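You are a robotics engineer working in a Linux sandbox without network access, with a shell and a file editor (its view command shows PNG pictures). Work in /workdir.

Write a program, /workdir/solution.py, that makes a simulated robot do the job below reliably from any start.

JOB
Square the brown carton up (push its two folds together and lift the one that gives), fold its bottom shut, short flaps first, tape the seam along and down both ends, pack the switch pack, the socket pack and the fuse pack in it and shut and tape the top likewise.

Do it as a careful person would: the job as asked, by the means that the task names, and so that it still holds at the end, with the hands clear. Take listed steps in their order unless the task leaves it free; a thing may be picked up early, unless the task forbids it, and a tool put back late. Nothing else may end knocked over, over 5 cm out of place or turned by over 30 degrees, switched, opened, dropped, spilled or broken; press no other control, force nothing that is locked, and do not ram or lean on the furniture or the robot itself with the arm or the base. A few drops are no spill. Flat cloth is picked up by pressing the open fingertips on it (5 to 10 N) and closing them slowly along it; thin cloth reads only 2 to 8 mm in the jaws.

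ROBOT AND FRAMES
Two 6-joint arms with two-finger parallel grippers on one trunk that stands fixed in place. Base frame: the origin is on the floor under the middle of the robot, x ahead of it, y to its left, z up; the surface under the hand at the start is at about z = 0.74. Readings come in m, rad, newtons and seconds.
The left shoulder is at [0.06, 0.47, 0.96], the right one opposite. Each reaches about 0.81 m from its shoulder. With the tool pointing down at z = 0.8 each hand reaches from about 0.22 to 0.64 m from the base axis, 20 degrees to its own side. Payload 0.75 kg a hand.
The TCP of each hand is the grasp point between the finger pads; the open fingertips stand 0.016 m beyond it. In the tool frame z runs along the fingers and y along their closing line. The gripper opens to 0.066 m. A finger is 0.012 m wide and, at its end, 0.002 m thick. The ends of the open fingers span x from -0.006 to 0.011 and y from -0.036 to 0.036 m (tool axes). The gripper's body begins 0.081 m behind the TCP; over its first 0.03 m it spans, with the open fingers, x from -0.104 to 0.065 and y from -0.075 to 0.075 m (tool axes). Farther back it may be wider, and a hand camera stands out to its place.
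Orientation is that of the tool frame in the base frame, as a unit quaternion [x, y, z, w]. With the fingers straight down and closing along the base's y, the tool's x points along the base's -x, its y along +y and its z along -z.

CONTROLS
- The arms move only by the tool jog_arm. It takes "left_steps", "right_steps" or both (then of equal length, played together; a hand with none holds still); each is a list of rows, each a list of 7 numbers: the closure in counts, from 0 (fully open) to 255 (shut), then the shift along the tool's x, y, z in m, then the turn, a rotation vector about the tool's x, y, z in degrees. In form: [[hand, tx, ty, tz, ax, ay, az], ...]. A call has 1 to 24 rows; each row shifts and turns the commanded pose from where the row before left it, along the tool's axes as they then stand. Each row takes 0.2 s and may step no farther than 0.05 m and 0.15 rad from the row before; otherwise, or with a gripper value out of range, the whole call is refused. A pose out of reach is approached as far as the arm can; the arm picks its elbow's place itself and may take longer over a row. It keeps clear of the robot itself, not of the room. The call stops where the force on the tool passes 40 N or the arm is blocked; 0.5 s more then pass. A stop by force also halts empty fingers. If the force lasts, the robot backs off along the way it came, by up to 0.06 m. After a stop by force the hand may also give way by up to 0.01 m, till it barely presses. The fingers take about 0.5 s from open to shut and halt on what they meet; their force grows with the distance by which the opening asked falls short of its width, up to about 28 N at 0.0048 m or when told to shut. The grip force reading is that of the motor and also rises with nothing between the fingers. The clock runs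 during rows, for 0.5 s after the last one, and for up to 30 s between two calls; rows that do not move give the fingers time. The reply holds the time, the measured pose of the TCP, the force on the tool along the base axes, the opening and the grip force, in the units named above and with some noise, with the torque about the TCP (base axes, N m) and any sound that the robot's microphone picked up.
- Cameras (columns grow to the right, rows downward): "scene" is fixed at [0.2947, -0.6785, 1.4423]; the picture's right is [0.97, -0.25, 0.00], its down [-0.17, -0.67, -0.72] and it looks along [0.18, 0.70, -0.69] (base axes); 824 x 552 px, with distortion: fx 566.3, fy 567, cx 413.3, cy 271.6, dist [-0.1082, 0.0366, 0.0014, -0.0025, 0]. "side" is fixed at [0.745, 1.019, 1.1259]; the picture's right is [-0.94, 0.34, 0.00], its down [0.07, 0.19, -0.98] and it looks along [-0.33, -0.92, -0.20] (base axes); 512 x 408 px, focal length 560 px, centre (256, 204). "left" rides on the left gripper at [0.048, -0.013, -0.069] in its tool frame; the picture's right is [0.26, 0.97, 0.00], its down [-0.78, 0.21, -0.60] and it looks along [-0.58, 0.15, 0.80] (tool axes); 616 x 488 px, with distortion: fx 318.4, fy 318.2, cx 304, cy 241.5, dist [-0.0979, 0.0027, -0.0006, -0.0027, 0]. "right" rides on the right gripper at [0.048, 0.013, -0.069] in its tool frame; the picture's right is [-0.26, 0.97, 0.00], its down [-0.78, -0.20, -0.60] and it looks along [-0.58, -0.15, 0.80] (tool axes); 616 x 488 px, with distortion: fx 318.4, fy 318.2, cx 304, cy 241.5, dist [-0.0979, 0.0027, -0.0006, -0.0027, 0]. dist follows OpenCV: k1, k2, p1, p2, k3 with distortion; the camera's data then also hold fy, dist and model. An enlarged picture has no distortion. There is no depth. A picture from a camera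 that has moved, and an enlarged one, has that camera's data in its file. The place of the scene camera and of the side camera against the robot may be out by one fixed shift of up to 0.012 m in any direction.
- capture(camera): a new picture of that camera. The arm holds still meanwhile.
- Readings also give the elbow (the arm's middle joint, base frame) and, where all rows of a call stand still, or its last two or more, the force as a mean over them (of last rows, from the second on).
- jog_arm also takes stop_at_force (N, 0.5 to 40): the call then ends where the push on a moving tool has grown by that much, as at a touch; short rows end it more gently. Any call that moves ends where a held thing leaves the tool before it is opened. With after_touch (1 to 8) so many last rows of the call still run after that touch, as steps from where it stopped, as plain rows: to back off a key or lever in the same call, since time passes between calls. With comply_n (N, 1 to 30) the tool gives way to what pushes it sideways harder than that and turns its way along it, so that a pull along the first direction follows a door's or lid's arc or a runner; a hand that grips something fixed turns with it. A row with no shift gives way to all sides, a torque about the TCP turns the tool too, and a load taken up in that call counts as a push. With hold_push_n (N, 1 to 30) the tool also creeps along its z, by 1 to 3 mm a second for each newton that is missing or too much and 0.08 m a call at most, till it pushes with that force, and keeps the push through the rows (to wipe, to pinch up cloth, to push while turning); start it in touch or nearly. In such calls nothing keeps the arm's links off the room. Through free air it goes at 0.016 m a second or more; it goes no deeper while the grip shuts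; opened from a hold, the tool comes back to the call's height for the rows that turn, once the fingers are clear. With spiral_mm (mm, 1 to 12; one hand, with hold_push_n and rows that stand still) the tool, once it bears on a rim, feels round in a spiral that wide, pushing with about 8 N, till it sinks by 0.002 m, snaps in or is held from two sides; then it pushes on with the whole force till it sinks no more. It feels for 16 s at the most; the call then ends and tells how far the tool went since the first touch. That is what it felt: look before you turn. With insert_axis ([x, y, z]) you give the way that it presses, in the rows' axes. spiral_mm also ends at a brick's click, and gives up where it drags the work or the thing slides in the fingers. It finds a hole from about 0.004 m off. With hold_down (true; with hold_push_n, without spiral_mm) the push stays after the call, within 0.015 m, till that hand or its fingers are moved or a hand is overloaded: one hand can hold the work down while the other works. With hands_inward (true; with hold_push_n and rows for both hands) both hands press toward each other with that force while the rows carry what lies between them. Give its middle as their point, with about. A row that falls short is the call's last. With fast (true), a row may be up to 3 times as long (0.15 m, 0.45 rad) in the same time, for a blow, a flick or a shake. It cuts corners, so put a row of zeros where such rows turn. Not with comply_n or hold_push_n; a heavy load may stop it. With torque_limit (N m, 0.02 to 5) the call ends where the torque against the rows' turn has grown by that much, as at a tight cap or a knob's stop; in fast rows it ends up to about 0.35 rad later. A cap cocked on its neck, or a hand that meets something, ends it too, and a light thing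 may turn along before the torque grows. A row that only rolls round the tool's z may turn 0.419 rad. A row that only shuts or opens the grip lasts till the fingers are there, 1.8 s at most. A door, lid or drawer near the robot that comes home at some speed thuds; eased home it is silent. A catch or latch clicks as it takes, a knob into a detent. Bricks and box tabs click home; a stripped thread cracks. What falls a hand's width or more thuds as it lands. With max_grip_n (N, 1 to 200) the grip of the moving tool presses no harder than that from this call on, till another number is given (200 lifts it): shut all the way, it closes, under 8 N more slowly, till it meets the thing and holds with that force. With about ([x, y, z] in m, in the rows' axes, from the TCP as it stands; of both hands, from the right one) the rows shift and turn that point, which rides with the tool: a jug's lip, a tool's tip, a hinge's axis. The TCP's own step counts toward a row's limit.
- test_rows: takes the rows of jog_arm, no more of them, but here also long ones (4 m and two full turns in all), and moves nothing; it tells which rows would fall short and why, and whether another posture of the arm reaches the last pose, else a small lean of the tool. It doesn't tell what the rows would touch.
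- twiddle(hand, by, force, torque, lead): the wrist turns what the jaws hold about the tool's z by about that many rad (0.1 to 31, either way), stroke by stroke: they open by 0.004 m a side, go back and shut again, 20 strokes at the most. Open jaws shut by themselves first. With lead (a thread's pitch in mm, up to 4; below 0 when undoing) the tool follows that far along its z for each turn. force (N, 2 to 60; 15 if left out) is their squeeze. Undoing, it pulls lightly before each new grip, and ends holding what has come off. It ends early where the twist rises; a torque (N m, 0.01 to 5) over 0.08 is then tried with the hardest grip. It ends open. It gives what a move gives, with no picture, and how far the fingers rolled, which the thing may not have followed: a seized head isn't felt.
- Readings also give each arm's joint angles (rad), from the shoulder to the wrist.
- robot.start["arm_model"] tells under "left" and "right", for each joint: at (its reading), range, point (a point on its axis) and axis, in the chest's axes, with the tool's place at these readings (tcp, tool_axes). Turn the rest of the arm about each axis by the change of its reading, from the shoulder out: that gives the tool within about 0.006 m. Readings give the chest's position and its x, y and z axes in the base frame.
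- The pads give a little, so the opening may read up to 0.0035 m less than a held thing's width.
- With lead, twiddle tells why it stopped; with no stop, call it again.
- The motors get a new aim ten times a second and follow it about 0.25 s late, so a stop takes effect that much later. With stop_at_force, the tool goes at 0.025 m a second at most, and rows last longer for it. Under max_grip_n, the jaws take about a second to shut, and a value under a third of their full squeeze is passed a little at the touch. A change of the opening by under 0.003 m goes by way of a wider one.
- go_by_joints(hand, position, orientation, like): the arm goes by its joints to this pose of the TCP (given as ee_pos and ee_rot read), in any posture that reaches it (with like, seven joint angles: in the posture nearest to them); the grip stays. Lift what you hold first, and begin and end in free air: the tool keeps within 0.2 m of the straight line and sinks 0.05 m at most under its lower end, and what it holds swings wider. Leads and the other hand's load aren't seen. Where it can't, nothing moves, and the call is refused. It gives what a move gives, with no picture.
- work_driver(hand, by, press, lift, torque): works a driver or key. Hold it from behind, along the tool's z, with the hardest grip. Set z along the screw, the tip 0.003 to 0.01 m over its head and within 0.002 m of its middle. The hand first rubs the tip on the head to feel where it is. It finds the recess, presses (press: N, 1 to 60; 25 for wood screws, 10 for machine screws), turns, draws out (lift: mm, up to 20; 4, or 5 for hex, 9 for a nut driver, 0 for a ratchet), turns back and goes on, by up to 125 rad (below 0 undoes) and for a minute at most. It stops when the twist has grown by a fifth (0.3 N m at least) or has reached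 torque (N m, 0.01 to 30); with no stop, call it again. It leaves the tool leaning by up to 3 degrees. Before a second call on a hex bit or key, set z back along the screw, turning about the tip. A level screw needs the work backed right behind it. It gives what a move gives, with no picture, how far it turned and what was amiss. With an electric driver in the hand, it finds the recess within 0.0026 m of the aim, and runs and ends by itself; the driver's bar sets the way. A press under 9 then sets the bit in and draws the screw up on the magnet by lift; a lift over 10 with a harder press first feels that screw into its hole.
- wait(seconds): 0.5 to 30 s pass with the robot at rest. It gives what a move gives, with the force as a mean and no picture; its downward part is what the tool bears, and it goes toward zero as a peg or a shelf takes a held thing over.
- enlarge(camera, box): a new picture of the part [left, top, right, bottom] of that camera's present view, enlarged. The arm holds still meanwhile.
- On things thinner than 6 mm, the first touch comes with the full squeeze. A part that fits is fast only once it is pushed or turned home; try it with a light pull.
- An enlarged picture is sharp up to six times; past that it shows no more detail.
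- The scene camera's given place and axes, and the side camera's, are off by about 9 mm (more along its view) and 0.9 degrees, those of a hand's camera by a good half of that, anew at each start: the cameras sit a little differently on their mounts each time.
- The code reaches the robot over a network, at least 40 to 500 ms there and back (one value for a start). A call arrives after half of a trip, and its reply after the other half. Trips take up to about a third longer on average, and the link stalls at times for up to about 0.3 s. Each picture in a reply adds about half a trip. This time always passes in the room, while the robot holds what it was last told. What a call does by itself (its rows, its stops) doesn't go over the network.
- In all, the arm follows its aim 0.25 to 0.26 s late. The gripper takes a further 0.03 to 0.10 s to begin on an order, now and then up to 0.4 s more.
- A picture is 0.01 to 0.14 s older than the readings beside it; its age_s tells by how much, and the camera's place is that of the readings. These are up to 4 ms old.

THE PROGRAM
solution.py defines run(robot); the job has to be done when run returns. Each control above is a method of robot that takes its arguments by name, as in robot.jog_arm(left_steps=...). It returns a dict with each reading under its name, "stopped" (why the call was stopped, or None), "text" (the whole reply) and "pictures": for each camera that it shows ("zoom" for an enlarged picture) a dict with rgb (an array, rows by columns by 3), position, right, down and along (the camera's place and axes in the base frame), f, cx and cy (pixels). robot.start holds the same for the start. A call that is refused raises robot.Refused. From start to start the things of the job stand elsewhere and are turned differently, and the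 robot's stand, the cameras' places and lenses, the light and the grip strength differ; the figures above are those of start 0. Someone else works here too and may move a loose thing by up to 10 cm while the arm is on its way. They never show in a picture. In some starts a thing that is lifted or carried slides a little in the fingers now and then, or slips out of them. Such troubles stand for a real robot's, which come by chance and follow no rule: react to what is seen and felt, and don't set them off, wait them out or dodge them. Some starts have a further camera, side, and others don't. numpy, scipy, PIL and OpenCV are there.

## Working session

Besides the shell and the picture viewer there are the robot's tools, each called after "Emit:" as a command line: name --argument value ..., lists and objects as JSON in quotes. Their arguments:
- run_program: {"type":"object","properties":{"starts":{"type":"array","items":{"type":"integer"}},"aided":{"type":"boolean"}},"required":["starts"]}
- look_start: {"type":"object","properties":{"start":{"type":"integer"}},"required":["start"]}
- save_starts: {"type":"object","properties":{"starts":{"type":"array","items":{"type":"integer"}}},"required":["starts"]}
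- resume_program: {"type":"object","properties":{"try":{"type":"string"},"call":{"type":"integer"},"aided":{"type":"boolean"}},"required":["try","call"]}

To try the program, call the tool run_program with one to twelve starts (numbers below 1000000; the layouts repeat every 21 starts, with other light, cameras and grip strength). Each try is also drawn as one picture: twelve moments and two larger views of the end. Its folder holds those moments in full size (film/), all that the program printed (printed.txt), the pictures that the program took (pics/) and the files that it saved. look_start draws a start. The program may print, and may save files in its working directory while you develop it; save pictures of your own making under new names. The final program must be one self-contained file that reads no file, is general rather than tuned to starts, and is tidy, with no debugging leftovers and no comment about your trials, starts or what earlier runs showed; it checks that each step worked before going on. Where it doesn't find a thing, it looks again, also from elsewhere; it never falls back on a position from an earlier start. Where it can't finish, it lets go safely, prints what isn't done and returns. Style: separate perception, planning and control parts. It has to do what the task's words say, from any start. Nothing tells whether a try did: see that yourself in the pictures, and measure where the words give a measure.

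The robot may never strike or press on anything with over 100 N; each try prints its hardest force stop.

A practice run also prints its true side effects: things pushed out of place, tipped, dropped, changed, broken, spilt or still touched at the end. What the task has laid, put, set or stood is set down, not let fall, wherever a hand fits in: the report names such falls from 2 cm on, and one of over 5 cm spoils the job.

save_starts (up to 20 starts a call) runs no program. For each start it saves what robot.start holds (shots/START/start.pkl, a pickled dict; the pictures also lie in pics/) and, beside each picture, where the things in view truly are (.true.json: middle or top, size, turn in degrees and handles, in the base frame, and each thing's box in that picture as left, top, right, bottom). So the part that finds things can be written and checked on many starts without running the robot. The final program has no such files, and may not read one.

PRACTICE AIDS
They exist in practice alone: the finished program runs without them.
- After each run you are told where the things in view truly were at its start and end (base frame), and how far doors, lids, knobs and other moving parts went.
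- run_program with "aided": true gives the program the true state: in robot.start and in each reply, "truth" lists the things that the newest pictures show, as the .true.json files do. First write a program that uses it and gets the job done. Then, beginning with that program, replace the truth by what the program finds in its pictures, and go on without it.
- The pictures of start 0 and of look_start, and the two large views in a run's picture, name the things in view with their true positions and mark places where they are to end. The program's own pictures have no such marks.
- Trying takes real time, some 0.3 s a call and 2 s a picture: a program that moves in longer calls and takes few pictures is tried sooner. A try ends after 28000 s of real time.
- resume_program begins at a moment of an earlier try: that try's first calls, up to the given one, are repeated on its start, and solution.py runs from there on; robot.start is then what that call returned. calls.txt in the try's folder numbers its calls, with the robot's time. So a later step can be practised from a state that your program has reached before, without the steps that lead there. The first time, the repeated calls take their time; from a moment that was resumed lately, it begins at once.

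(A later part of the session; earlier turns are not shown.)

```bash
cd /workdir; cat src/p9_job.py
```

```text
# ======================================================================================
# The job
# ======================================================================================

CLAMPING, DRAGGING = 6, 11                       # newtons
CREASING = 8                                     # seconds that a crease is held for it to set


def stage(plans, index, shifts=None):
    """The poses of one stage for each hand."""
    return {hand: [(point + (shifts or {}).get(hand, 0), tool) for point, tool in plan.stages[index]]
            for hand, plan in plans.items()}


class Job:
    """The steps of the job. Each looks before it acts, checks its result and tries again if need be."""

    def __init__(self, robot):
        self.scene, self.control = Scene(), Control(robot)
        self.arms, self.planner = self.control.arms, Planner(self.control, self.scene)
        self.mover = Mover(self.control, self.planner)
        self.eyes = Eyes(self.control, self.mover, self.scene)
        self.work = WORK
        self.lead = 0.0                          # how far the gun is told across the seam to keep on it
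        self.set_down = None                     # lays down what a hand holds, if one does

    def steps(self):
        return [("look the table over", self.eyes.survey),
                ("square the carton up", self.square),
                ("stand the carton bottom up", lambda: self.turn_over(-90)),
                ("fold the bottom shut", self.fold_bottom),
                ("tape the bottom", self.tape),
                ("stand the carton on its bottom", lambda: self.turn_over(180)),
                ("open the top flaps wide", self.splay),
                *[(f"pack the {name}", lambda name=name: self.pack(name)) for name in PACK_SIZES],
                ("fold the top shut", self.fold_top),
                ("tape the top", self.tape)]

    # ---------------------------------------------------------------- shared parts

    def best(self, hand, plans, without=(), touch=(), opening=OPEN, least=-0.004):
        """The best of the plans that leave room, or None."""
        ranked = self.planner.rank(hand, plans, self.scene.boxes(without), opening, touch)
        return next((plan for plan in ranked if plan.room > least), None)

    def both(self, make, without, touch, openings, least=-0.004):
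        """The best plans for the two hands together."""
        self.control.opening.update(zip(HANDS, openings))
        boxes = self.scene.boxes(without)
        return self.planner.pair({hand: self.planner.rank(hand, make(self.arms[hand]), boxes, touch=touch)
                                  for hand in HANDS}, least)

    def begin(self, plans):
        self.mover.reach_both({hand: plan.path[0] for hand, plan in plans.items()})

    def begin_alone(self, hand, plan, allowed=None):
        """Bring a hand to the start of its plan, with the other one out of the plan's way."""
        partner = self.control.aim[other(hand)]
        if self.planner.clearance(hand, plan.path, [], touch=("table",), partner=partner).min() < 0.02:
            self.mover.park(other(hand))
        self.mover.reach(hand, plan.path[0], allowed)

    # ---------------------------------------------------------------- making room

    def slide(self, hand, plan):
        self.control.opening[hand] = plan.label
        self.begin_alone(hand, plan)
        (start, _), (end, tool) = plan.stages[1] + plan.stages[2]
        self.mover.follow({hand: [(start + 0.006 * Z, plan.stages[1][0][1])]}, 0.015)
        self.mover.follow({hand: plan.stages[1]}, 0.003, 2, push={hand: -DRAGGING * Z})
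        way = (end - start) / max(np.linalg.norm(end - start), 0.01)
        self.mover.follow({hand: plan.stages[2]}, 0.008, 2, push={hand: DRAGGING * (0.35 * way - Z)})
        self.mover.follow({hand: plan.stages[3]}, 0.008)

    def slide_pack(self, name, zone):
        """Slide a pack to a better place, as far as one hand can."""
        pack = self.scene.packs[name]
        places, badness = pack_places(self.scene, pack, zone, self.work, self.arms["left"].shoulder)
        moves = places - places[0]
        cost = badness + 0.1 * np.linalg.norm(moves[:, :2], axis=1) + np.abs(moves[:, 2]) / 9000
        cost[~moves.any(1) | (badness > badness[0] - 0.003) & (badness > 0)] = np.inf
        reach = np.array([np.linalg.norm(places[:, :2] - self.arms[hand].shoulder[:2], axis=1) for hand in HANDS])
        cost = np.where((reach < 0.72) & (reach[:, :1] < 0.75), cost, np.inf)
        for _ in range(40):
            side, index = np.unravel_index(cost.argmin(), cost.shape)
            if np.isinf(cost[side, index]):
                break
            plans = sliding_plans(places[0], places[index], pack.size[2] * Z, pack.size)
            plan = self.best(HANDS[side], plans, touch=(name,), least=0.002)
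            if plan is not None:
                self.slide(HANDS[side], plan)
                self.eyes.find_pack(Pack(name, *places[index], pack.size), HANDS[side])
                return True
            cost[side, (np.abs(places - places[index]) < (0.035, 0.035, 50)).all(1)] = np.inf
        return False

    def clear(self, zone, reach=math.inf):
        """Slide the packs out of a zone, and to within that reach of the left shoulder."""
        for _ in range(8):
            astray = [pack for pack in self.scene.packs.values() if pack_gap(pack, zone) < 0
                      or np.linalg.norm((pack.centre - self.arms["left"].shoulder)[:2]) > reach]
            if not any(self.slide_pack(pack.name, zone) for pack in astray):
                return

    def make_room(self):
        """Slide the packs and the flat carton till the hands have room at both folds."""
        for _ in range(4):
            flat, goal = self.scene.carton, squaring_place(self.scene)
            halfway = replace(flat, x=(flat.x + goal.x) / 2, y=(flat.y + goal.y) / 2, yaw=(flat.yaw + goal.yaw) / 2)
            self.clear(squaring_zone(goal) + [halfway.ground()] + work_zone(self.work), 0.7)
            if np.linalg.norm(goal.centre - flat.centre) < 0.005 and goal.yaw == flat.yaw:
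                return
            plans = sliding_plans((flat.x, flat.y, flat.yaw), (goal.x, goal.y, goal.yaw), vec(-0.04, 0, 0.008), (1, 1))
            options = [(plan, hand) for hand in HANDS if (plan := self.best(hand, plans, touch=("carton", "table")))]
            if not options:
                return
            plan, hand = max(options, key=lambda option: option[0].score)
            self.slide(hand, plan)
            self.eyes.find_carton(goal, [flat])

    # ---------------------------------------------------------------- squaring and turning

    def square(self):
        self.work = work_place(self.scene)
        for force, wider in ((22, 0), (27, 0.003), (27, -0.004), (30, 0), (30, 0.005)):
            if self.scene.carton.corner < 10:
                self.make_room()
            before = self.scene.carton
            opened = self.push_folds(force if before.corner < 10 else 6, wider)
            likely = [before, with_corner(before, 55)]
            carton = self.eyes.find_carton(with_corner(before, 92, 0.02) if opened else before, likely)
            if abs(carton.corner - 90) < 9:
                return
        raise Failure("the carton does not stay square")

    def push_folds(self, force, wider):
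        """Open the carton past square and hold it there. Returns whether it gave."""
        control, mover, carton = self.control, self.mover, self.scene.carton
        plans = self.both(lambda arm: squaring_plans(arm, carton), ("carton",), ("table",),
                          (SQUARING_OPENINGS["left"], SQUARING_OPENINGS["right"] + wider), -0.012)
        left_down = {"left": -5 * Z}
        down = {**left_down, "right": -5 * Z * (carton.corner < 10)}

        def span():
            return np.linalg.norm(control.pose("left")[0] - control.pose("right")[0])

        self.begin(plans)
        mover.follow({hand: plan.stages[1][:1] for hand, plan in plans.items()}, 0.015)
        mover.follow(stage(plans, 1), 0.004, 2, push=down)
        mover.follow(stage(plans, 2), 0.002, push=down, squeeze=4)
        mover.follow(stage(plans, 2), hold=3, push=down, squeeze=force)
        flat = span()
        stopped = (mover.follow(stage(plans, 3), 0.003, push=left_down, squeeze=force)
                   or mover.follow(stage(plans, 4), 0.005, push=left_down, squeeze=min(force, 10)))
        if stopped or carton.corner < 10 and flat - span() < 0.005:
            mover.follow(stage(plans, 2), 0.008, squeeze=5)
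            mover.follow({hand: plan.stages[1][:1] + plan.stages[0] for hand, plan in plans.items()}, 0.01)
            return False
        if not mover.follow(stage(plans, 5), 0.005, push=left_down, squeeze=4):
            mover.follow(stage(plans, 6), 0.006)
        mover.shift("left", 0.1 * Z - 0.04 * carton.axes[:, 0])
        for _ in range(6):
            if control.shortfall("right")[2] < -0.005 or mover.shift("right", -0.008 * Z, 0.004):
                break
        control.wait(CREASING)
        mover.shift("right", 0.13 * Z + 0.06 * carton.axes[:, 0], 0.01)
        return True

    def turn_over(self, roll):
        """Roll the carton about its length between both hands and set it down at the work place."""
        for _ in range(3):
            self.clear(work_zone(self.work))
            carton = self.scene.carton
            flaps = (carton.lower, carton.upper) if roll == 180 else (carton.upper, carton.lower)
            goal = replace(self.work, upper=flaps[0], lower=flaps[1], corner=90 if roll == 180 else carton.corner)
            self.carry(carton, goal, {roll, -roll} if roll == 180 else {roll})
            carton = self.eyes.find_carton(goal)
            if np.linalg.norm(carton.centre - goal.centre) < 0.025 and abs(carton.yaw - goal.yaw) < 8:
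                return
            roll = 0

    def carry(self, carton, goal, rolls):
        options = []
        for roll in rolls:
            try:
                options.append(self.both(lambda arm: turning_plans(arm, carton, goal, roll), ("carton",), (),
                                         (0, OPEN), -0.008))
            except Failure:
                continue
        if not options:
            raise Failure("the hands cannot turn the carton over")
        plans, follow = max(options, key=lambda both: sum(plan.score for plan in both.values())), self.mover.follow
        self.begin(plans)
        follow(stage(plans, 1))
        follow(stage(plans, 2), 0.004)
        follow(stage(plans, 2), hold=4, squeeze=CLAMPING)
        follow(stage(plans, 3), 0.02, squeeze=CLAMPING)
        follow(stage(plans, 4), 0.006, squeeze=CLAMPING)
        self.scene.carton = goal
        follow(stage(plans, 5), 0.005)
        follow(stage(plans, 6))

    # ---------------------------------------------------------------- flaps

    def swing(self, long, goal, rest, hold=CREASING):
        """Swing the short or the long flaps to an angle and see where they come to rest."""
        carton, sides = self.scene.carton, (2, 3) if long else (0, 1)
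        plans = self.both(lambda arm: flap_plans(arm, carton, long, goal), [f"carton upper flap {k}" for k in sides],
                          ("carton", *PACK_SIZES), (0, 0), -0.012)
        self.begin(plans)
        self.mover.follow(stage(plans, 1), 0.012)
        through = self.mover.insist(stage(plans, 2))
        if through:
            self.control.wait(hold)
        self.mover.follow(stage(plans, 3 if through else 1), 0.015)
        if not through:
            self.mover.follow(stage(plans, 0), 0.015)
        upper = [rest if k in sides else max(angle, 86) if long and goal > 0 else angle
                 for k, angle in enumerate(carton.upper)]
        return self.eyes.find_carton(replace(carton, upper=tuple(upper)), [carton]).upper

    def fold_bottom(self):
        for _ in range(4):
            flaps = self.swing(False, 158, 88)
            if min(flaps[:2]) > 76 and min(self.swing(True, 94, 53, 5)[2:]) > 40:
                return
        raise Failure("the bottom flaps do not stay folded")

    def splay(self):
        for long, goal, rest, enough in ((False, -105, -60, -45), (True, -58, -32, -20)):
            for _ in range(2):
                if max(self.swing(long, goal, rest, 6)[2 * long:2 * long + 2]) < enough:
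                    break

    def fold_top(self):
        """The packs keep the short flaps from being creased, so they are held till a long one lies on them."""
        for _ in range(4):
            if min(self.scene.carton.upper[:2]) < 50:
                self.swing(False, 104, 60)
            if min(self.scene.carton.upper[:2]) < 76:
                self.tuck()
            if min(self.scene.carton.upper[:2]) >= 76 and min(self.swing(True, 94, 53, 5)[2:]) > 35:
                return
        raise Failure("the top flaps do not stay folded")

    def tuck(self):
        carton, follow = self.scene.carton, self.mover.follow
        plans = self.both(lambda arm: tucking_plans(arm, carton), [f"carton upper flap {k}" for k in (0, 1, 3)],
                          ("carton", *PACK_SIZES), (0, OPEN), -0.015)
        self.begin(plans)
        follow(stage(plans, 1), 0.012)
        follow(stage(plans, 2), 0.006)
        for pose, opening in zip(plans["right"].stages[3], TUCKING_OPENINGS):
            self.control.opening["right"] = opening
            follow({"right": [pose]}, 0.005)
        self.control.wait(CREASING)
        self.control.opening["right"] = OPEN
        follow(stage(plans, 4), 0.012)
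        self.eyes.find_carton(replace(carton, upper=(86, 86, carton.upper[2], 35)), [carton])

    # ---------------------------------------------------------------- packing

    def packing_plans(self, pack):
        """The best grip for which the left hand can both pick the pack up and put it in, with its plan."""
        best, slots = None, pack_slots(self.scene, pack)
        for grip, cost in pack_grips(pack):
            pick = self.best("left", [picking_plan(pack, grip)], touch=(pack.name, "table"), least=0)
            place = pick and self.placing(pack, slots, grip)
            if place and (best is None or pick.score + place.score - cost > best[0]):
                best = pick.score + place.score - cost, grip, pick
        return best and best[1:]

    def placing(self, pack, slots, grip):
        plans = [placing_plan(self.scene.carton, slot, grip) for slot in slots]
        return self.best("left", plans, (pack.name, "carton upper flap 0"), (*PACK_SIZES, "table", "carton lower"),
                         pack.size[1], -0.006)

    def pack(self, name):
        for _ in range(8):
            pack = self.eyes.find_pack(self.scene.packs[name], nearer_hand(self.arms, self.scene.packs[name].centre))
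            if is_inside(self.scene.carton, pack):
                return
            found = self.packing_plans(pack)
            if found is None:
                if not self.slide_pack(name, []):
                    break
                continue
            try:
                self.put_in(pack, *found)
            except Slip:
                self.release("left")
        raise Failure(f"the {name} is not in the carton")

    def take_up(self, hand, plan, width, force):
        """Shut the hand on a thing. Returns whether it has it; if not, the hand has gone up again."""
        self.control.grip(hand, 0, max_grip_n=force)
        if abs(self.control.width(hand) - width) < 0.005:
            return True
        self.control.grip(hand, OPEN)
        self.mover.follow({hand: plan.stages[0]})
        return False

    def release(self, hand):
        self.arms[hand].held, self.arms[hand].load, self.set_down = np.zeros((0, 4)), (0.0, np.zeros(3)), None
        self.control.grip(hand, OPEN)

    def check_hold(self, hand, width):
        if abs(self.control.width(hand) - width) > 0.008:
            raise Slip(f"the {hand} hand lost what it held")

    def lay_back(self, hand, plan, index, allowed=None):
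        """Put what the hand holds back where the plan's stage of that index took it."""
        self.begin_alone(hand, replace(plan, path=plan.path[::-1]), allowed)
        (point, tool), = plan.stages[index]
        self.mover.follow({hand: [(point + 0.025 * Z, tool)]}, 0.015)
        self.mover.follow({hand: [(point, tool)]}, 0.005)
        self.release(hand)
        self.mover.follow({hand: plan.stages[0]}, 0.015)

    def put_in(self, pack, grip, pick):
        control, mover, scene, eyes = self.control, self.mover, self.scene, self.eyes
        control.opening["left"] = OPEN
        self.begin_alone("left", pick)
        mover.follow({"left": pick.stages[1]}, 0.008)
        if not self.take_up("left", pick, pack.size[1], 200):
            return
        self.arms["left"].held, self.set_down = grip.spheres(pack.spheres()), lambda: self.lay_back("left", pick, 1)
        del scene.packs[pack.name]
        try:
            mover.follow({"left": pick.stages[2]}, 0.01)
            self.check_hold("left", pack.size[1])
            place = self.placing(pack, pack_slots(scene, pack), grip)
            self.begin_alone("left", place)
            self.check_hold("left", pack.size[1])
            views = eyes.look(["right"], scene.carton.at(0, 0, 0.1), 0.33, 35)
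            body = [Box(pack.name, np.zeros(3), np.eye(3), np.array(pack.size) / 2)]
            grip = eyes.find_held("left", grip, body, pack.name, views) or grip
            eyes.find_carton(scene.carton, hands=["right"], views=views)
            slot = min(pack_slots(scene, pack), key=lambda own: abs(wrap(own.yaw - place.label.yaw)))
            place, pack = placing_plan(scene.carton, slot, grip), slot
            mover.follow({"left": place.stages[0] + place.stages[1]}, 0.008)
            mover.follow({"left": place.stages[2]}, 0.004)
        finally:
            scene.packs[pack.name] = pack
        self.release("left")
        mover.follow({"left": place.stages[3]}, 0.012)

    # ---------------------------------------------------------------- taping

    def tape(self):
        for _ in range(3):
            try:
                grip = self.take_gun()
                taped = self.lay_tape(grip)
                self.set_down()
            except Slip:
                self.release("right")
                continue
            if taped:
                self.eyes.find_carton(replace(self.scene.carton, upper=SHUT_FLAPS))
                return
        raise Failure("the tape does not run over the whole seam")

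    def level(self, grip):
        """Tells whether the gun never hangs with its upper side down on a path, which it would slip from."""
        return lambda path: (self.arms["right"].pose(path)[1] @ grip.axes.T)[:, 2, 2].min() > -0.25

    def take_gun(self):
        for _ in range(4):
            gun = self.eyes.find_gun()
            plan = self.best("right", gun_plans(gun), ("gun handle",), ("table",), least=-0.012)
            if plan is None:
                break
            self.control.opening["right"] = OPEN
            self.begin_alone("right", plan)
            self.mover.follow({"right": plan.stages[1]})
            self.mover.follow({"right": plan.stages[2]}, 0.008)
            if self.take_up("right", plan, 0.022, 200):
                def put_back():
                    self.lay_back("right", plan, 2, self.level(grip))
                    self.scene.gun = gun

                grip, arm = plan.label, self.arms["right"]
                arm.held, arm.load = grip.spheres(GUN_SPHERES), (GUN_MASS, grip.in_tool(GUN_BALANCE))
                self.scene.gun, self.set_down = None, put_back
                self.mover.follow({"right": plan.stages[3]}, 0.012)
                return grip
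        raise Failure("the tape gun cannot be picked up")

    def hold_carton(self, astride):
        """The left hand presses on the shut flaps. Returns the way by which it leaves again."""
        self.control.opening["left"] = OPEN if astride else 0
        plan = self.best("left", holding_plans(self.arms["left"], self.scene.carton, astride), ("carton upper",),
                         ("carton", *PACK_SIZES), least=-0.03)
        if plan is None:
            raise Failure("the left hand cannot hold the carton")
        self.mover.reach("left", plan.path[0])
        self.mover.follow({"left": plan.stages[1]}, 0.012)
        return {"left": plan.stages[2]}

    def roll(self, poses, grip, step):
        """Roll the gun through the poses, keeping the roller on the seam. Returns the rips heard."""
        carton, control = self.scene.carton, self.control
        across, heard = carton.axes[:, 1], len(control.sounds)
        for point, tool in poses:
            self.mover.follow({"right": [(point + self.lead * across, tool)]}, step)
            self.check_hold("right", 0.022)
            centre, axes = grip.carried(*control.pose("right"))
            self.lead = np.clip(self.lead - 0.6 * (centre + axes @ ROLLER - carton.centre) @ across, -0.015, 0.015)
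        return control.sounds[heard:].count("rip")

    def lay_tape(self, grip):
        """One strip: up one end, along the seam and down the other end. Returns whether all of it took."""
        scene, eyes = self.scene, self.eyes
        plan = self.best("right", [taping_plan(scene.carton, grip)], ("carton", *PACK_SIZES), ("table",), 0.022, -0.02)
        if plan is None:
            raise Failure("the gun cannot reach the seam")
        self.begin_alone("right", plan, self.level(grip))
        self.check_hold("right", 0.022)
        views = []
        for slope in (35, 55):
            views += eyes.look(["left"], scene.carton.at(0.09, 0, SHUT + 0.04), 0.36, slope, views)
        grip = eyes.find_held("right", grip, GUN_PARTS, "gun", views) or grip
        carton = eyes.find_carton(scene.carton, hands=["left"], views=views)
        stages, self.lead = taping_plan(carton, grip).stages, 0.0
        leave = self.hold_carton(astride=True)
        self.roll(stages[1] * 2, grip, 0.015)
        first = self.roll(stages[2], grip, 0.0035)
        top = self.roll(stages[3], grip, 0.003)
        scene.carton = replace(carton, upper=SHUT_FLAPS)
        self.mover.follow(leave, 0.012)
        self.mover.park("left")
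        top += self.roll(stages[4], grip, 0.004)
        leave = self.hold_carton(astride=False)
        last = self.roll(stages[5], grip, 0.003)
        heard = len(self.control.sounds)
        self.roll(stages[6], grip, 0.005)
        self.mover.follow(leave, 0.012)
        self.mover.park("left")
        return first >= 2 and last >= 2 and first + top + last >= 13 and "snap" in self.control.sounds[heard:]

    # ---------------------------------------------------------------- ending

    def withdraw(self):
        """Lay down what is held and take both hands clear."""
        try:
            if self.set_down is not None:
                self.set_down()
        finally:
            for hand in HANDS:
                self.mover.park(hand)


def run(robot):
    job = Job(robot)
    steps = job.steps()
    try:
        while steps:
            steps[0][1]()
            steps.pop(0)
    except (Failure, robot.Refused) as trouble:
        print(f"Stopped: {trouble}. Not done: {'; '.join(name for name, _ in steps)}.")
    try:
        job.withdraw()
    except (Failure, robot.Refused) as trouble:
        print(f"The hands could not be cleared: {trouble}.")
```

```bash
cd /workdir; cat src/p5_moves.py
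```

```text
# ======================================================================================
# Planning: where things go
# ======================================================================================

DOWN = np.diag([-1.0, 1.0, -1.0])
WORK = Carton(0.38, -0.09, -42, lying=False, corner=90)    # both hands reach all sides of it here
PACKING_LEAN = {"switch pack": 30, "socket pack": 30, "fuse pack": 10}


def outline(half):
    """Points round a rectangle, at a height at which the packs and the gun are met."""
    return Box("", vec(0, 0, 0), np.eye(3), vec(*half[:2], 0)).edges(0.012)[0][::2] * vec(*half[:2], 0) + 0.765 * Z


def laid(points, places):
    """The points moved to each place (x, y, yaw)."""
    turned = points @ np.swapaxes(axis_turns(2, np.radians(places[..., 2])), -1, -2)
    return turned + (places * vec(1, 1, 0))[..., None, :]


def gap(points, boxes):
    return np.min([box.distance(points).min(-1) for box in boxes] + [np.ones(points.shape[:-2])], axis=0)


def pack_gap(pack, boxes):
    return gap(laid(outline(np.array(pack.size) / 2), vec(pack.x, pack.y, pack.yaw)), boxes)


def is_inside(carton, pack):
    return carton.ground().distance(pack.centre) < -0.02


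def nearer_hand(arms, point):
    """The hand that is to look at a point: the left one, unless it lies well to the right."""
    left, right = (np.linalg.norm(arms[hand].shoulder - point) for hand in HANDS)
    return "left" if left < right + 0.1 else "right"


def with_corner(carton, corner, slid=0.0):
    """The lying carton opened to another angle, its left fold having slid by so much."""
    x, y, _ = carton.centre + (0.075 * (cos(corner) - cos(carton.corner)) + slid) * carton.axes[:, 0]
    return replace(carton, x=x, y=y, corner=corner)


def work_place(scene):
    """Where the carton is to stand: as near to the best place as the gun leaves room."""
    def room(carton):
        ground = carton.ground()
        return min(gap(laid(outline(ground.half), vec(carton.x, carton.y, carton.yaw)), scene.gun.boxes()), 0.07)
    return max((replace(WORK, y=WORK.y + shift) for shift in (0, 0.01, 0.02, 0.03, 0.04)), key=room)


def work_zone(work):
    """The ground that the standing carton and the hands at its ends take."""
    ground = work.ground()
    return [ground.grown(0.03), ground.grown(vec(0.075, -0.025, 0))]


def squaring_zone(flat):
    """The ground that the flat carton and the hands at its folds take."""
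    ground = flat.ground()
    lane = block("lane", (-0.34, -0.045, -1), (0.255, 0.045, 1))
    return [ground.grown(0.012), lane.placed(ground.centre, ground.axes)]


def squaring_place(scene):
    """The place for the flat carton that leaves room at both folds and needs the least to be moved.

    If the carton is moved at all, it is to end with some room to spare.
    """
    flat, fixed, options = scene.carton, scene.gun.boxes() + scene.fixtures + [PLATFORM], []
    shifts = np.array([[dx, dy, 0] for dx, dy in itertools.product(np.linspace(-0.14, 0.14, 29), repeat=2)])
    for yaw in {flat.yaw, np.clip(flat.yaw, -104, -78)}:
        turned = replace(flat, yaw=yaw)
        places = vec(flat.x, flat.y, yaw) + shifts
        rim = laid(outline(flat.ground().half), places)
        finger = laid(outline((0.025, 0.02)) + 0.215 * X, places)
        moved = np.linalg.norm(shifts, axis=1) + abs(yaw - flat.yaw) / 1000
        spare = 0.01 * (moved > 1e-6)
        faults = np.array([0.006 - gap(rim, fixed), 0.014 - gap(finger, fixed), 0.19 - rim[..., 0].min(-1),
                           -0.05 - scene.on_table(rim).min(-1), places[:, 0] - 0.46, -0.235 - places[:, 1]])
        cost = 30 * np.maximum(faults + spare, 0).sum(0) + moved + 6 * spare + (yaw > -72)
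        for pack in scene.packs.values():
            points = laid(outline(np.array(pack.size) / 2), vec(pack.x, pack.y, pack.yaw)) - shifts[:, None]
            cost += 0.07 * (gap(points, squaring_zone(turned)) < spare)
        options.append((cost.min(), *places[cost.argmin()]))
    _, x, y, yaw = min(options)
    return replace(flat, x=x, y=y, yaw=yaw)


def pack_places(scene, pack, zone, work, shoulder):
    """Places to which a pack can slide, with how bad each is: in the zone, or awkward to pack from.

    The first one is where it lies now.
    """
    steps = np.linspace(-0.18, 0.18, 25)
    moves = np.array([(0, 0, 0), *itertools.product(steps, steps, range(-90, 91, 15))])
    start, rim = vec(pack.x, pack.y, pack.yaw), outline(np.array(pack.size) / 2)
    others = [box for own in scene.packs.values() if own.name != pack.name for box in own.boxes()]
    solid = others + scene.gun.boxes() + scene.fixtures + [scene.carton.ground(), PLATFORM]
    for share in (1, 0.75, 0.5, 0.3, 0.15):
        least = min(0.012 * share, gap(laid(rim, start), solid) - 0.001)
        points = laid(rim, start + share * moves)
        within = scene.on_table(points).min(-1) >= min(0.005, scene.on_table(laid(rim, start)).min())
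        moves = moves[(gap(points, solid) >= least) & within | ~moves.any(1)]
    places = start + moves
    points, lean = laid(rim, places), PACKING_LEAN[pack.name]
    wrists = laid((HAND + TIP[2]) * np.array([[sign * sin(lean), 0, cos(lean)] for sign in (1, -1)]), places)
    reach = np.linalg.norm(wrists + 0.755 * Z - shoulder, axis=-1).min(-1)
    awkward = np.maximum([reach - 0.555, 0.025 - gap(points, others), 0.075 - gap(points, [work.ground()]),
                          0.25 - points[..., 0].min(-1)], 0).sum(0)
    return places, 10 * np.maximum(0.014 - gap(points, zone), 0) + awkward


# ======================================================================================
# Planning: the hands' moves for each step
# ======================================================================================

def sliding_plans(thing, goal, spot, size):
    """Press the open fingertips on a spot of a thing's top and slide it. Labels are openings."""
    plans = []
    for bearing, lean in itertools.product(range(0, 360, 30), (-35, -18, 0, 20, 35, 50)):
        chord = min(size[0] / max(abs(sin(bearing)), 0.01), size[1] / max(abs(cos(bearing)), 0.01))
        grip = Grip(spot + TIP_WIDTH / 2 * abs(sin(lean)) * Z, turn(Z, bearing) @ turn(Y, -lean) @ DOWN)
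        (start, tool), (end, end_tool) = (grip.on(vec(x, y, TABLE), turn(Z, yaw)) for x, y, yaw in (thing, goal))
        opening = min(OPEN, chord - 0.026)
        plans.append(Plan([[(start + 0.06 * Z, tool)], [(start, tool)], [(end, end_tool)], [(end + 0.06 * Z, end_tool)]],
                          abs(lean) / 100 + 20 * (OPEN - opening), opening))
    return plans


# The carton only gives if each fold is pushed at the height of its crease. With the rear finger on
# the table, the leaning hand's opening sets the height of the front one.
SQUARING_OPENINGS = {"left": 0.0, "right": 0.009}
SQUARING = [(2,), (5, 9, 13), (20, 30), (40, 55, 70, 90, 105)]       # angles of the walls, stage by stage


def squaring_plans(arm, carton):
    """Fingertips push the two folds together, and the right one lifts its fold past square.

    Stages: over the fold, beside it, those of SQUARING, and the left hand's retreat while the right presses on.
    """
    u = carton.axes[:, 0]
    inward = u if arm.hand == "left" else -u
    left = vec(carton.x, carton.y, TABLE) - (0.11 + 0.075 * cos(carton.corner)) * u
    half = SQUARING_OPENINGS[arm.hand] / 2 + TIP_THICKNESS
    plans = []
    for sign, aside in itertools.product((1, -1), (0, -15, 15) if arm.hand == "left" else (0,)):
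        def pose(angle, past=0.002, up=0.0):
            angle = max(angle, carton.corner)
            if arm.hand == "left":
                lean = np.interp(angle, (15, 80), (30, 48))
                fold, tool = left, turn(u, aside * min((lean - 30) / 10, 1)) @ frame(pointing((u, lean)), sign * u)
            else:
                fold = left + 0.22 * u + 0.15 * (cos(angle) * u + sin(angle - 2) * Z)
                tool = frame(pointing((-u, 30)), sign * u)
            point = fold + (past - half * cos(30)) * inward + (half * sin(30) + up) * Z
            return point, arm.within_reach(point, tool)

        ends = [(0, 0), (-0.04, 0.003), (-0.07, 0.02)] if arm.hand == "left" else [(0.014, -0.012), *[(0.02, -0.022)] * 2]
        plans.append(Plan([[pose(0, -0.012, 0.06)], [pose(0, -0.012, 0.008), pose(0, -0.009)],
                           *[[pose(angle) for angle in angles] for angles in SQUARING],
                           [pose(105, past, up) for past, up in ends]], abs(aside) / 40))
    return plans


def turning_plans(arm, carton, goal, roll):
    """Three fingertips clamp the end walls, lift the carton, roll it and set it down.

    The right hand is open and rolls; the left one is shut and serves as a pivot.
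    Stages: above, beside, touching, carrying, setting down, letting go, away.
    """
    spot = 0.01 * (Y if carton.lying else -Z if roll else 0 * Z)
    level = turn(Z, -carton.yaw) @ carton.axes
    high, bearing = vec(goal.x - 0.005, goal.y + 0.005, 0.95), -70
    if arm.hand == "left":
        inward, twists, tilts = X, (0, 180, 25, 155, 205, 335), itertools.product((30, 42), (30, 42))
    else:
        inward, twists = -X, [k + twist for k in (0, 180) for twist in (0, -25, 25, -50, 50)]
        tilts = itertools.product((-42, -28, 28, 42), (-45, -30, 30, 45))
    plans = []
    for (first, last), twist in itertools.product(tilts, twists):
        def pose(centre, yaw, rolled, tilt, apart=HALF_LENGTH + BOARD / 2):
            axes = turn(Z, yaw) @ turn(X, rolled) @ level
            tool = (turn(Z, yaw) if arm.hand == "left" else axes) @ turn(X, twist) @ frame(inward, Y)
            normal, way = tool[:, 2], -np.sign(np.cross(tool[:, 1], tool[:, 2])[2]) if arm.hand == "left" else 1
            tool = tool @ turn(Y, way * tilt)
            point = centre + axes @ spot - apart * normal
            point = point - TIP_WIDTH / 2 * np.clip(3 * tool[:, 0] @ normal, -1, 1) * tool[:, 0]
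            return point, arm.within_reach(point, tool) if apart > 0.12 or arm.hand == "left" else tool

        start, end = (carton.centre, carton.yaw, 0), (goal.centre, goal.yaw, roll)
        carry = [pose(carton.centre + 0.035 * Z, *start[1:], first)]
        carry += [pose(high, bearing, roll * share, 30 if arm.hand == "left" else (first + share * (last - first)) / 2)
                  for share in np.linspace(0, 1, abs(roll) // 30 + 1) if roll]
        plans.append(Plan([[pose(carton.centre + 0.12 * Z, *start[1:], first, 0.145)], [pose(*start, first, 0.131)],
                           [pose(*start, first)], carry + [pose(goal.centre + 0.04 * Z, *end[1:], last)],
                           [pose(goal.centre - 0.002 * Z, *end[1:], last)], [pose(*end, last, 0.135)],
                           [pose(goal.centre + 0.13 * Z, *end[1:], last, 0.15)]],
                          (abs(wrap(twist, 180)) + abs(first) + abs(last)) / 200))
    return plans


def flap_plans(arm, carton, long, goal):
    """Shut fingers swing two facing flaps to the goal angle, pushing against each other.

    Stages: above, beside the flap, swinging, away.
    """
    side = (3 if arm.hand == "left" else 2) if long else (0 if arm.hand == "left" else 1)
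    hinge, start = carton.hinge(side)[0], carton.upper[side]
    inward = unit(carton.hinge(side ^ 1)[0] - hinge)
    way = 1 if goal > 0 else -1
    if way < 0:
        leans = (-90, 0), (25, 20)
    else:
        leans = ((-30, 25, 92), (35, 30, 40)) if long else ((-60, 0, 60, 120, 158), (42, 27, 22, 10, 5))
    sweep = np.linspace(min(start, goal - 20) if way > 0 else start, goal, 9)
    if long and arm.hand == "left":
        aside = (25, 38, 0), (15, 30, 0), (10, 15, 0.3)
    else:
        aside = (0, 0, 0), (8, 0, 0.2), *([(8, -12, 0.4), (8, 12, 0.4)] if long else [])
    plans = []
    for sign, (upright, along, cost) in itertools.product((1, -1), aside):
        def pose(angle, radius=None):
            radius = radius or np.interp(angle, (25, 82) if long else (110, 158), (0.057, 0.047))
            point = hinge + radius * (cos(angle) * Z + sin(angle) * inward)
            point = point + way * BOARD * (sin(angle) * Z - cos(angle) * inward)
            slant = pointing((inward, np.interp(angle, *leans) - upright), (carton.axes[:, 0], along))
            return point, arm.within_reach(point, frame(slant, sign * inward))

        before = sweep[0] - way * 20
        away = [pose(0.65 * goal, 0.062), pose(0.35 * goal, 0.075)] if way > 0 else [pose(0.6 * goal, 0.09)]
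        plans.append(Plan([[pose(np.clip(before + way * 8, -70, 20), 0.125)], [pose(before)],
                           [pose(angle) for angle in sweep], away + [pose(way * 10, 0.135)]], cost))
    return plans


TUCKING_OPENINGS = (OPEN, OPEN, 0.054, 0.042)


def tucking_plans(arm, carton):
    """Both short flaps are held down while the right hand's outer finger folds the far long flap on to them.

    Stages: above, over the flap, holding it down, folding, away.
    """
    u, w, _ = carton.axes.T
    plans = []
    for sign, lean in itertools.product((1, -1), (10, 20, 30)):
        def left(height):
            point = carton.at(-0.062, -0.02, SHORT_HINGE + height)
            return point, arm.within_reach(point, frame(pointing((u, lean + 15)), sign * w))

        def right(across, height, tilt, opening=OPEN, back=0.0):
            tool = turn(u, tilt) @ frame(pointing((-u, lean)), sign * w)
            inner = carton.at(0.064, across, SHORT_HINGE + height) - back * tool[:, 2]
            point = inner + sign * opening / 2 * tool[:, 1]
            return point, arm.within_reach(point, tool)

        if arm.hand == "left":
            stages = [[left(0.11)], [left(0.06)], [left(0.035), left(-0.003)], [left(-0.003)] * 4, [left(0.03), left(0.12)]]
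        else:
            stages = [[right(0.062, 0.11, 8)], [right(0.062, 0.05, 8)], [right(0.036, 0.04, 5), right(0.032, -0.016, 3)],
                      [right(0.03, -0.016, *own) for own in zip((20, 40, 40, 40), TUCKING_OPENINGS)],
                      [right(0.025, -0.005, 40, back=0.045), right(0.025, 0.02, 30, back=0.11)]]
        plans.append(Plan(stages, abs(lean - 20) / 50))
    return plans


def pack_grips(pack):
    """Grips across a pack, leaning along it. Each comes with a cost."""
    for end, roll, lean, shift in itertools.product((0, 180), (0, 180), (0, 8, 16, 24, 30, 36), (0, 0.015, 0.028)):
        if shift < pack.size[0] / 4:
            point = turn(Z, end) @ vec(-shift, 0, 0.013 - pack.size[2] / 2)
            yield Grip(point, turn(Z, end) @ turn(Y, -lean) @ DOWN @ turn(Z, roll)), 15 * shift + lean / 200


def pack_slots(scene, pack):
    """Where a pack may go: the two large ones stacked at one end of the floor, the small one at the other."""
    carton, floor = scene.carton, TABLE + 2 * BOARD
    if pack.name == "fuse pack":
        places = [(along, yaw, floor) for along, yaw in ((-0.06, 0), (-0.06, 180), (-0.058, 90), (-0.058, -90))]
    else:
        foot = floor + (pack.name == "socket pack") * PACK_SIZES["switch pack"][2]
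        places = [(0.047, yaw, foot) for yaw in (0, 180)]
    return [replace(pack, x=carton.at(along, 0, 0)[0], y=carton.at(along, 0, 0)[1], yaw=carton.yaw + yaw, foot=foot)
            for along, yaw, foot in places]


def picking_plan(pack, grip):
    point, tool = grip.on(pack.centre, pack.axes)
    return Plan([[(point + 0.06 * Z, tool)], [(point, tool)], [(point + 0.07 * Z, tool)]])


def placing_plan(carton, slot, grip):
    """Stages: over the carton, low inside it, set down, away."""
    point, tool = grip.on(slot.centre, slot.axes)
    aside = carton.axes[:, 0] * (-0.009 if slot.name != "fuse pack" else 0)
    over = aside + (0.925 - slot.foot) * Z
    return Plan([[(point + over, tool)], [(point + aside + 0.006 * Z, tool)],
                 [(point + 0.005 * Z, tool), (point - 0.002 * Z, tool)], [(point + over - 0.03 * Z, tool)]], label=slot)


def gun_plans(gun):
    """The hand slants along the handle, so that the handle's end bears on the palm. Labels are grips."""
    plans = []
    for askew in (0, -2, 2, -4, 4, -7, 7):
        axes = turn(Z, askew) @ turn(Y, -46) @ np.diag([1.0, -1.0, -1.0])
        grip = Grip(vec(0.0455, 0, 0.003) + axes @ TIP, axes)
        point, tool = grip.on(gun.centre, gun.axes)
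        plans.append(Plan([[(point + 0.1 * Z, tool)], [(point + 0.03 * Z, tool)], [(point, tool)],
                           [(point + 0.12 * Z, tool)]], abs(askew) / 10, grip))
    return plans


# The roller's way: along the seam, over the shut flaps, and the gun's pitch. It is told into the
# card by as much as makes the soft arm press.
TAPING = [[(0.16, 0.03, 85)],
          [(0.14, -0.05, 85)],
          [(0.098, -0.05, 85), (0.098, -0.03, 85), (0.098, -0.008, 85)],
          [(0.098, -0.003, 85), (0.092, -0.004, 80), (0.085, -0.004, 75), (0.07, -0.004, 70), (0.055, -0.004, 70),
           (0.03, -0.004, 70)],
          [(0, -0.004, 65), (-0.03, -0.004, 60), (-0.06, -0.004, 52), (-0.09, -0.004, 45), (-0.105, -0.004, 42)],
          [(-0.115, -0.002, 40), (-0.12, -0.01, 38), (-0.105, -0.02, 36), (-0.098, -0.03, 35), (-0.098, -0.045, 35),
           (-0.098, -0.06, 35)],
          [(-0.11, -0.06, 62), (-0.155, -0.045, 62), (-0.15, 0.08, 72)]]


def taping_plan(carton, grip):
    """Stages: ready, beside the first end, up it, on to the top, along it, down the other end, cutting."""
    def pose(along, height, pitch):
        axes = carton.axes @ turn(Y, pitch) @ turn(X, 90)
        return grip.on(carton.at(along, 0, SHUT + height) - axes @ ROLLER, axes)
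    return Plan([[pose(*step) for step in stage] for stage in TAPING])


def holding_plans(arm, carton, astride):
    """The left hand holds the carton down: astride the seam at its end, or beside the tape in its middle."""
    u, w, _ = carton.axes.T
    point = carton.at(-0.075, 0, SHUT - 0.02) if astride else carton.at(0.02, 0.055, SHUT - 0.025)
    plans = []
    for sign in (1, -1):
        tool = frame(pointing((u, 48)), sign * w) if astride else frame(pointing((u, 35), (-w, 25)), sign * u)
        tool = arm.within_reach(point, tool)
        plans.append(Plan([[(point + 0.095 * Z, tool)], [(point, tool)],
                           [(point + 0.04 * Z, tool), (point + 0.09 * Z - 0.07 * tool[:, 2], tool)]]))
    return plans
```

```bash
cd /workdir; cat src/p2_things.py src/p3_control.py
```

```text
# ======================================================================================
# Models of the things
# ======================================================================================

TABLE = 0.74
BOARD = 0.0035
HALF_LENGTH, HALF_WIDTH = 0.1118, 0.0768         # to the middle of the walls' board
SHORT_HINGE, LONG_HINGE = 0.0475, 0.051          # from the middle of the walls
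FLAP = 0.075
SHUT = LONG_HINGE + BOARD / 2
OPEN_FLAPS, SHUT_FLAPS = (0.0,) * 4, (90.0,) * 4


@dataclass(frozen=True)
class Carton:
    """The carton is a tube with four flaps at either mouth.

    u runs along its long walls, `axis` through the tube and w across. The `upper` mouth is the
    one that `axis` points to: on top when the carton stands, its bottom when it lies. Flaps are
    listed as -u, +u (the short ones), -w, +w; 0 is straight, 90 shut, below 0 splayed.
    `corner` is the angle between the walls: about 2 when flat, 90 when square.
    """
    x: float
    y: float
    yaw: float
    lying: bool = True
    corner: float = 2.0
    upper: tuple = OPEN_FLAPS
    lower: tuple = OPEN_FLAPS

    @property
    def axes(self):
        u = heading(self.yaw)
        axis = np.cross(u, Z) if self.lying else Z
        return np.column_stack([u, np.cross(axis, u), axis])

    @property
    def rise(self):
        """Half the distance between the long walls."""
        return (HALF_WIDTH - BOARD / 2) * sin(self.corner) + BOARD / 2

    @property
    def centre(self):
        if self.lying:
            return vec(self.x, self.y, TABLE + self.rise + BOARD / 2)
        return vec(self.x, self.y, TABLE + max(SHUT, LONG_HINGE + FLAP * cos(self.lower[2])))

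    def at(self, along, across, height):
        return self.centre + self.axes @ vec(along, across, height)

    def ground(self):
        """A tall box over the ground that it takes."""
        along, across = HALF_LENGTH + HALF_WIDTH * abs(cos(self.corner)), HALF_WIDTH + BOARD / 2
        half = vec(along, LONG_HINGE + FLAP if self.lying else across, 1)
        return Box("ground", vec(self.x, self.y, TABLE), turn(Z, self.yaw), half)

    def wall(self, side):
        """Middle, inward normal, hinge height and half length of a wall, in the carton's axes."""
        sign = 1 if side % 2 else -1
        c, s = cos(self.corner), sin(self.corner)
        if side < 2:
            return sign * vec(0.11 + s * BOARD / 2, -c * BOARD / 2, 0), -sign * vec(s, -c, 0), SHORT_HINGE, 0.075
        return sign * vec(0.075 * c, self.rise, 0), -sign * Y, LONG_HINGE, 0.11

    def hinge(self, side):
        """Middle of an upper flap's hinge, and its wall's inward normal."""
        middle, inward, height, _ = self.wall(side)
        return self.centre + self.axes @ (middle + height * Z), self.axes @ inward

    def boxes(self):
        out = []
        for side in range(4):
            middle, inward, height, length = self.wall(side)
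            edge = np.cross(Z, inward)
            out.append(Box(f"carton wall {side}", middle, np.column_stack([inward, edge, Z]),
                           vec(BOARD / 2, length, height)))
            for mouth, sign, angles in (("upper", 1, self.upper), ("lower", -1, self.lower)):
                tilt = angles[side]
                along = sign * cos(tilt) * Z + sin(tilt) * inward
                out.append(Box(f"carton {mouth} flap {side}", middle + sign * height * Z + along * FLAP / 2,
                               np.column_stack([np.cross(edge, along), edge, along]),
                               vec(BOARD / 2, length - 0.001, FLAP / 2)))
        centre, axes = self.centre, self.axes
        return [box.placed(centre, axes) for box in out]


PACK_SIZES = {"switch pack": (0.115, 0.056, 0.034), "socket pack": (0.115, 0.056, 0.038),
              "fuse pack": (0.085, 0.05, 0.034)}


@dataclass(frozen=True)
class Pack:
    name: str
    x: float
    y: float
    yaw: float
    size: tuple
    foot: float = TABLE

    @property
    def centre(self):
        return vec(self.x, self.y, self.foot + self.size[2] / 2)

    @property
    def axes(self):
        return turn(Z, self.yaw)

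    def boxes(self):
        return [Box(self.name, self.centre, self.axes, vec(*self.size) / 2)]

    def spheres(self):
        length, width, height = np.array(self.size) / 2
        return np.array([[along, across, 0, height + 0.003] for across in (height - width, width - height)
                         for along in np.linspace(height - length, length - height, 4)])


# The tape gun's frame: origin in the middle of the handle, x toward the nose, z up when it lies.
GUN_HEIGHT = 0.029
ROLL, ROLL_RADIUS = vec(0.1283, 0.0267, 0), 0.054
ROLLER, ROLLER_RADIUS = vec(0.2335, -0.0335, 0), 0.0125
TAPE_WIDTH = 0.048
GUN_MASS, GUN_BALANCE = 0.55, vec(0.12, 0, 0)
GUN_PARTS = [block("gun handle", (-0.06, -0.011, -0.016), (0.068, 0.011, 0.016)),
             Drum("gun roll", ROLL, np.eye(3), vec(ROLL_RADIUS, ROLL_RADIUS, TAPE_WIDTH / 2)),
             Drum("gun hub", ROLL, np.eye(3), vec(0.038, 0.038, TAPE_WIDTH / 2 + 0.0005)),
             Box("gun tape", vec(0.1985, -0.012, 0), turn(Z, -55), vec(0.041, 0.0005, TAPE_WIDTH / 2)),
             Drum("gun roller", ROLLER, np.eye(3), vec(ROLLER_RADIUS, ROLLER_RADIUS, 0.026))]
GUN_SPHERES = np.array([[-0.045, 0, 0, 0.02], [0, 0, 0, 0.02], [*ROLLER, 0.029], [0.2, -0.01, 0, 0.029]]
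                       + [[*(ROLL + 0.03 * heading(a)), 0.029] for a in range(0, 360, 60)])


@dataclass(frozen=True)
class Gun:
    x: float
    y: float
    yaw: float

    @property
    def centre(self):
        return vec(self.x, self.y, TABLE + GUN_HEIGHT)

    @property
    def axes(self):
        return turn(Z, self.yaw)

    def boxes(self):
        return [box.placed(self.centre, self.axes) for box in GUN_PARTS]


@dataclass
class Grip:
    """The pose of the fingertips in the frame of a thing."""
    point: np.ndarray
    axes: np.ndarray

    def on(self, centre, axes):
        """The fingertips' pose when the thing has this one."""
        return centre + axes @ self.point, axes @ self.axes

    def carried(self, point, tool):
        """The thing's pose when the fingertips have this one."""
        axes = tool @ self.axes.T
        return point - axes @ self.point, axes

    def in_tool(self, points):
        return (points - self.point) @ self.axes + TIP

    def spheres(self, spheres):
        return np.column_stack([self.in_tool(spheres[:, :3]), spheres[:, 3]])


@dataclass
class Scene:
    """What is known to stand on the table."""
    carton: Carton = None
    gun: Gun = None
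    packs: dict = field(default_factory=dict)
    fixtures: list = field(default_factory=list)
    table: np.ndarray = None                     # outline of the table top

    def boxes(self, without=()):
        things = [thing for thing in (self.carton, self.gun, *self.packs.values()) if thing is not None]
        boxes = [box for thing in things for box in thing.boxes()] + self.fixtures + [PLATFORM]
        return [box for box in boxes if not box.name.startswith(tuple(without))]

    def on_table(self, points):
        """How far points lie within the table's outline."""
        sides = unit(np.roll(self.table, -1, 0) - self.table)
        inward = sides[:, ::-1] * vec(-1, 1)
        inward *= np.sign(((self.table.mean(0) - self.table) * inward).sum(1))[:, None]
        return (points[..., :2] @ inward.T - (self.table * inward).sum(1)).min(-1)


# ======================================================================================
# Control
# ======================================================================================

FRICTION_LAG = vec(0.0045, 0.011, 0.009, 0.003, 0.003, 0.005)    # rad that each joint trails its aim
SOFTNESS = np.array([[0, 0.0026, 0.003, 0.014, 0.014, 0],        # rad that it gives for each N m of gravity
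                     [0.0115, 0.0055, 0.004, 0.02, 0.011, 0.02]])    # and of a push
ROWS_PER_CALL = 24


class Control:
    """Plays joint paths as jog rows, with friction, gravity and the wanted push fed forward."""

    def __init__(self, robot):
        self.robot = robot
        self.arms = {hand: Arm(hand) for hand in HANDS}
        self.reading = robot.start
        self.sounds = []
        self.aim, self.command, self.trend, self.push = {}, {}, {}, {}
        self.opening = {hand: OPEN for hand in HANDS}
        self.adrift = set(HANDS)                 # hands whose commanded pose is not known exactly
        for hand in HANDS:
            self.take_over(hand)

    def note(self, reply):
        if "left_ee_pos" in reply:
            self.reading = reply
        for line in reply.get("text", "").splitlines():
            if "heard:" in line:
                self.sounds += [sound.strip() for sound in line.split("heard:")[1].split(",")]
        return reply

    def measured(self, hand):
        """Joint angles now; they are worked out from the tool's pose, which is read more finely."""
        read = np.delete(self.reading[hand + "_joint angles"], 2)
        tool = Rotation.from_quat(self.reading[hand + "_ee_rot"]).as_matrix()
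        fine = self.arms[hand].read_joints(np.array(self.reading[hand + "_ee_pos"]), tool, read[4] < 0)
        return fine if np.abs(fine - read).max() < 0.015 else read

    def take_over(self, hand):
        """Go on from where the hand is."""
        self.aim[hand] = self.measured(hand)
        self.command[hand] = self.arms[hand].read_pose(self.aim[hand])
        self.trend[hand], self.push[hand] = np.zeros(6), np.zeros(3)

    def pose(self, hand):
        return self.arms[hand].pose(self.measured(hand))

    def aimed(self, hand):
        return self.arms[hand].pose(self.aim[hand])

    def shortfall(self, hand):
        """From the fingertips to where they are told to be."""
        return self.aimed(hand)[0] - self.pose(hand)[0]

    def force(self, hand):
        return np.array(self.reading[hand + "_contact_force"])

    def width(self, hand):
        return self.reading[hand + "_grip_width"]

    def feed_forward(self, hand, q, trend, push):
        arm = self.arms[hand]
        ahead = q + FRICTION_LAG * trend - (SOFTNESS * arm.torques(q, push)).sum(0)
        return arm.read_pose(np.clip(ahead, JOINT_RANGE[:, 0] + 0.002, JOINT_RANGE[:, 1] - 0.002))

    def rows(self, hand, path, pushes):
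        """Jog rows for a joint path, each with the state that it leaves. A new push sets in over the first rows."""
        closure = round(255 * (1 - self.opening[hand] / OPEN))
        last, trend, (point, tool) = self.aim[hand], self.trend[hand], self.command[hand]
        out = []
        for k, q in enumerate(path):
            trend = np.clip(trend + (q - last) / 0.0007, -1, 1)
            last, force = q, pushes[k] + (self.push[hand] - pushes[0]) * max(0, 1 - (k + 1) / min(len(path), 4))
            goal, goal_tool = self.feed_forward(hand, q, trend, force)
            shift, twist = tool.T @ (goal - point), to_rotvec(tool.T @ goal_tool)
            shift *= min(1, 0.049 / max(np.linalg.norm(shift), 1e-9))
            twist *= min(1, 0.149 / max(np.linalg.norm(twist), 1e-9))
            point, tool = point + tool @ shift, tool @ from_rotvec(twist)
            out.append(([closure, *shift.tolist(), *np.degrees(twist).tolist()], (q, trend, force, (point, tool))))
        return out

    def play(self, paths, hold=0, push=None, squeeze=0, **options):
        """Play the hands' joint paths together. Returns why the move was stopped, or None.

        The fingertips push with the forces in `push`, and toward each other with `squeeze`.
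        """
        count = max(len(path) for path in paths.values()) + hold
        paths = {hand: np.array([*path, *[path[-1]] * (count - len(path))]) for hand, path in paths.items()}
        pushes = {hand: np.zeros((count, 3)) + (push or {}).get(hand, 0) for hand in paths}
        if squeeze:
            tips = {hand: self.arms[hand].pose(path)[0] for hand, path in paths.items()}
            pushes = {hand: own + squeeze * unit(tips[other(hand)] - tips[hand]) for hand, own in pushes.items()}
        rows = {hand: self.rows(hand, path, pushes[hand]) for hand, path in paths.items()}
        for first in range(0, count, ROWS_PER_CALL):
            parts = {hand: own[first:first + ROWS_PER_CALL] for hand, own in rows.items()}
            steps = {hand + "_steps": [row for row, _ in part] for hand, part in parts.items()}
            reply = self.note(self.robot.jog_arm(**steps, **options))
            if reply["stopped"]:
                for hand in HANDS:
                    self.take_over(hand)
                self.adrift = set(HANDS)
                return reply["stopped"]
            for hand, part in parts.items():
                self.aim[hand], self.trend[hand], self.push[hand], self.command[hand] = part[-1][1]
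        return None

    def settle(self, hand, tolerance=0.004):
        """In free air: put the hand on its aim by its joints if it has come to rest off it."""
        q = self.aim[hand]
        askew = np.linalg.norm(to_rotvec(self.pose(hand)[1].T @ self.aimed(hand)[1]))
        if hand not in self.adrift and np.linalg.norm(self.shortfall(hand)) < tolerance and askew < 0.025:
            return
        trend = np.clip((q - self.measured(hand)) / 0.003, -1, 1)
        point, tool = self.feed_forward(hand, q, trend, np.zeros(3))
        try:
            self.note(self.robot.go_by_joints(hand=hand, position=point.tolist(), like=np.insert(q, 2, 0).tolist(),
                                              orientation=Rotation.from_matrix(tool).as_quat().tolist()))
        except self.robot.Refused:
            self.take_over(hand)
            return
        self.command[hand], self.trend[hand] = (point, tool), trend
        self.adrift.discard(hand)

    def grip(self, hand, opening, **options):
        self.opening[hand] = opening
        return self.play({hand: [self.aim[hand]]}, **options)

    def wait(self, seconds):
        self.note(self.robot.wait(seconds=seconds))

    def capture(self, hand):
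        return self.note(self.robot.capture(camera=hand))["pictures"][hand]
```

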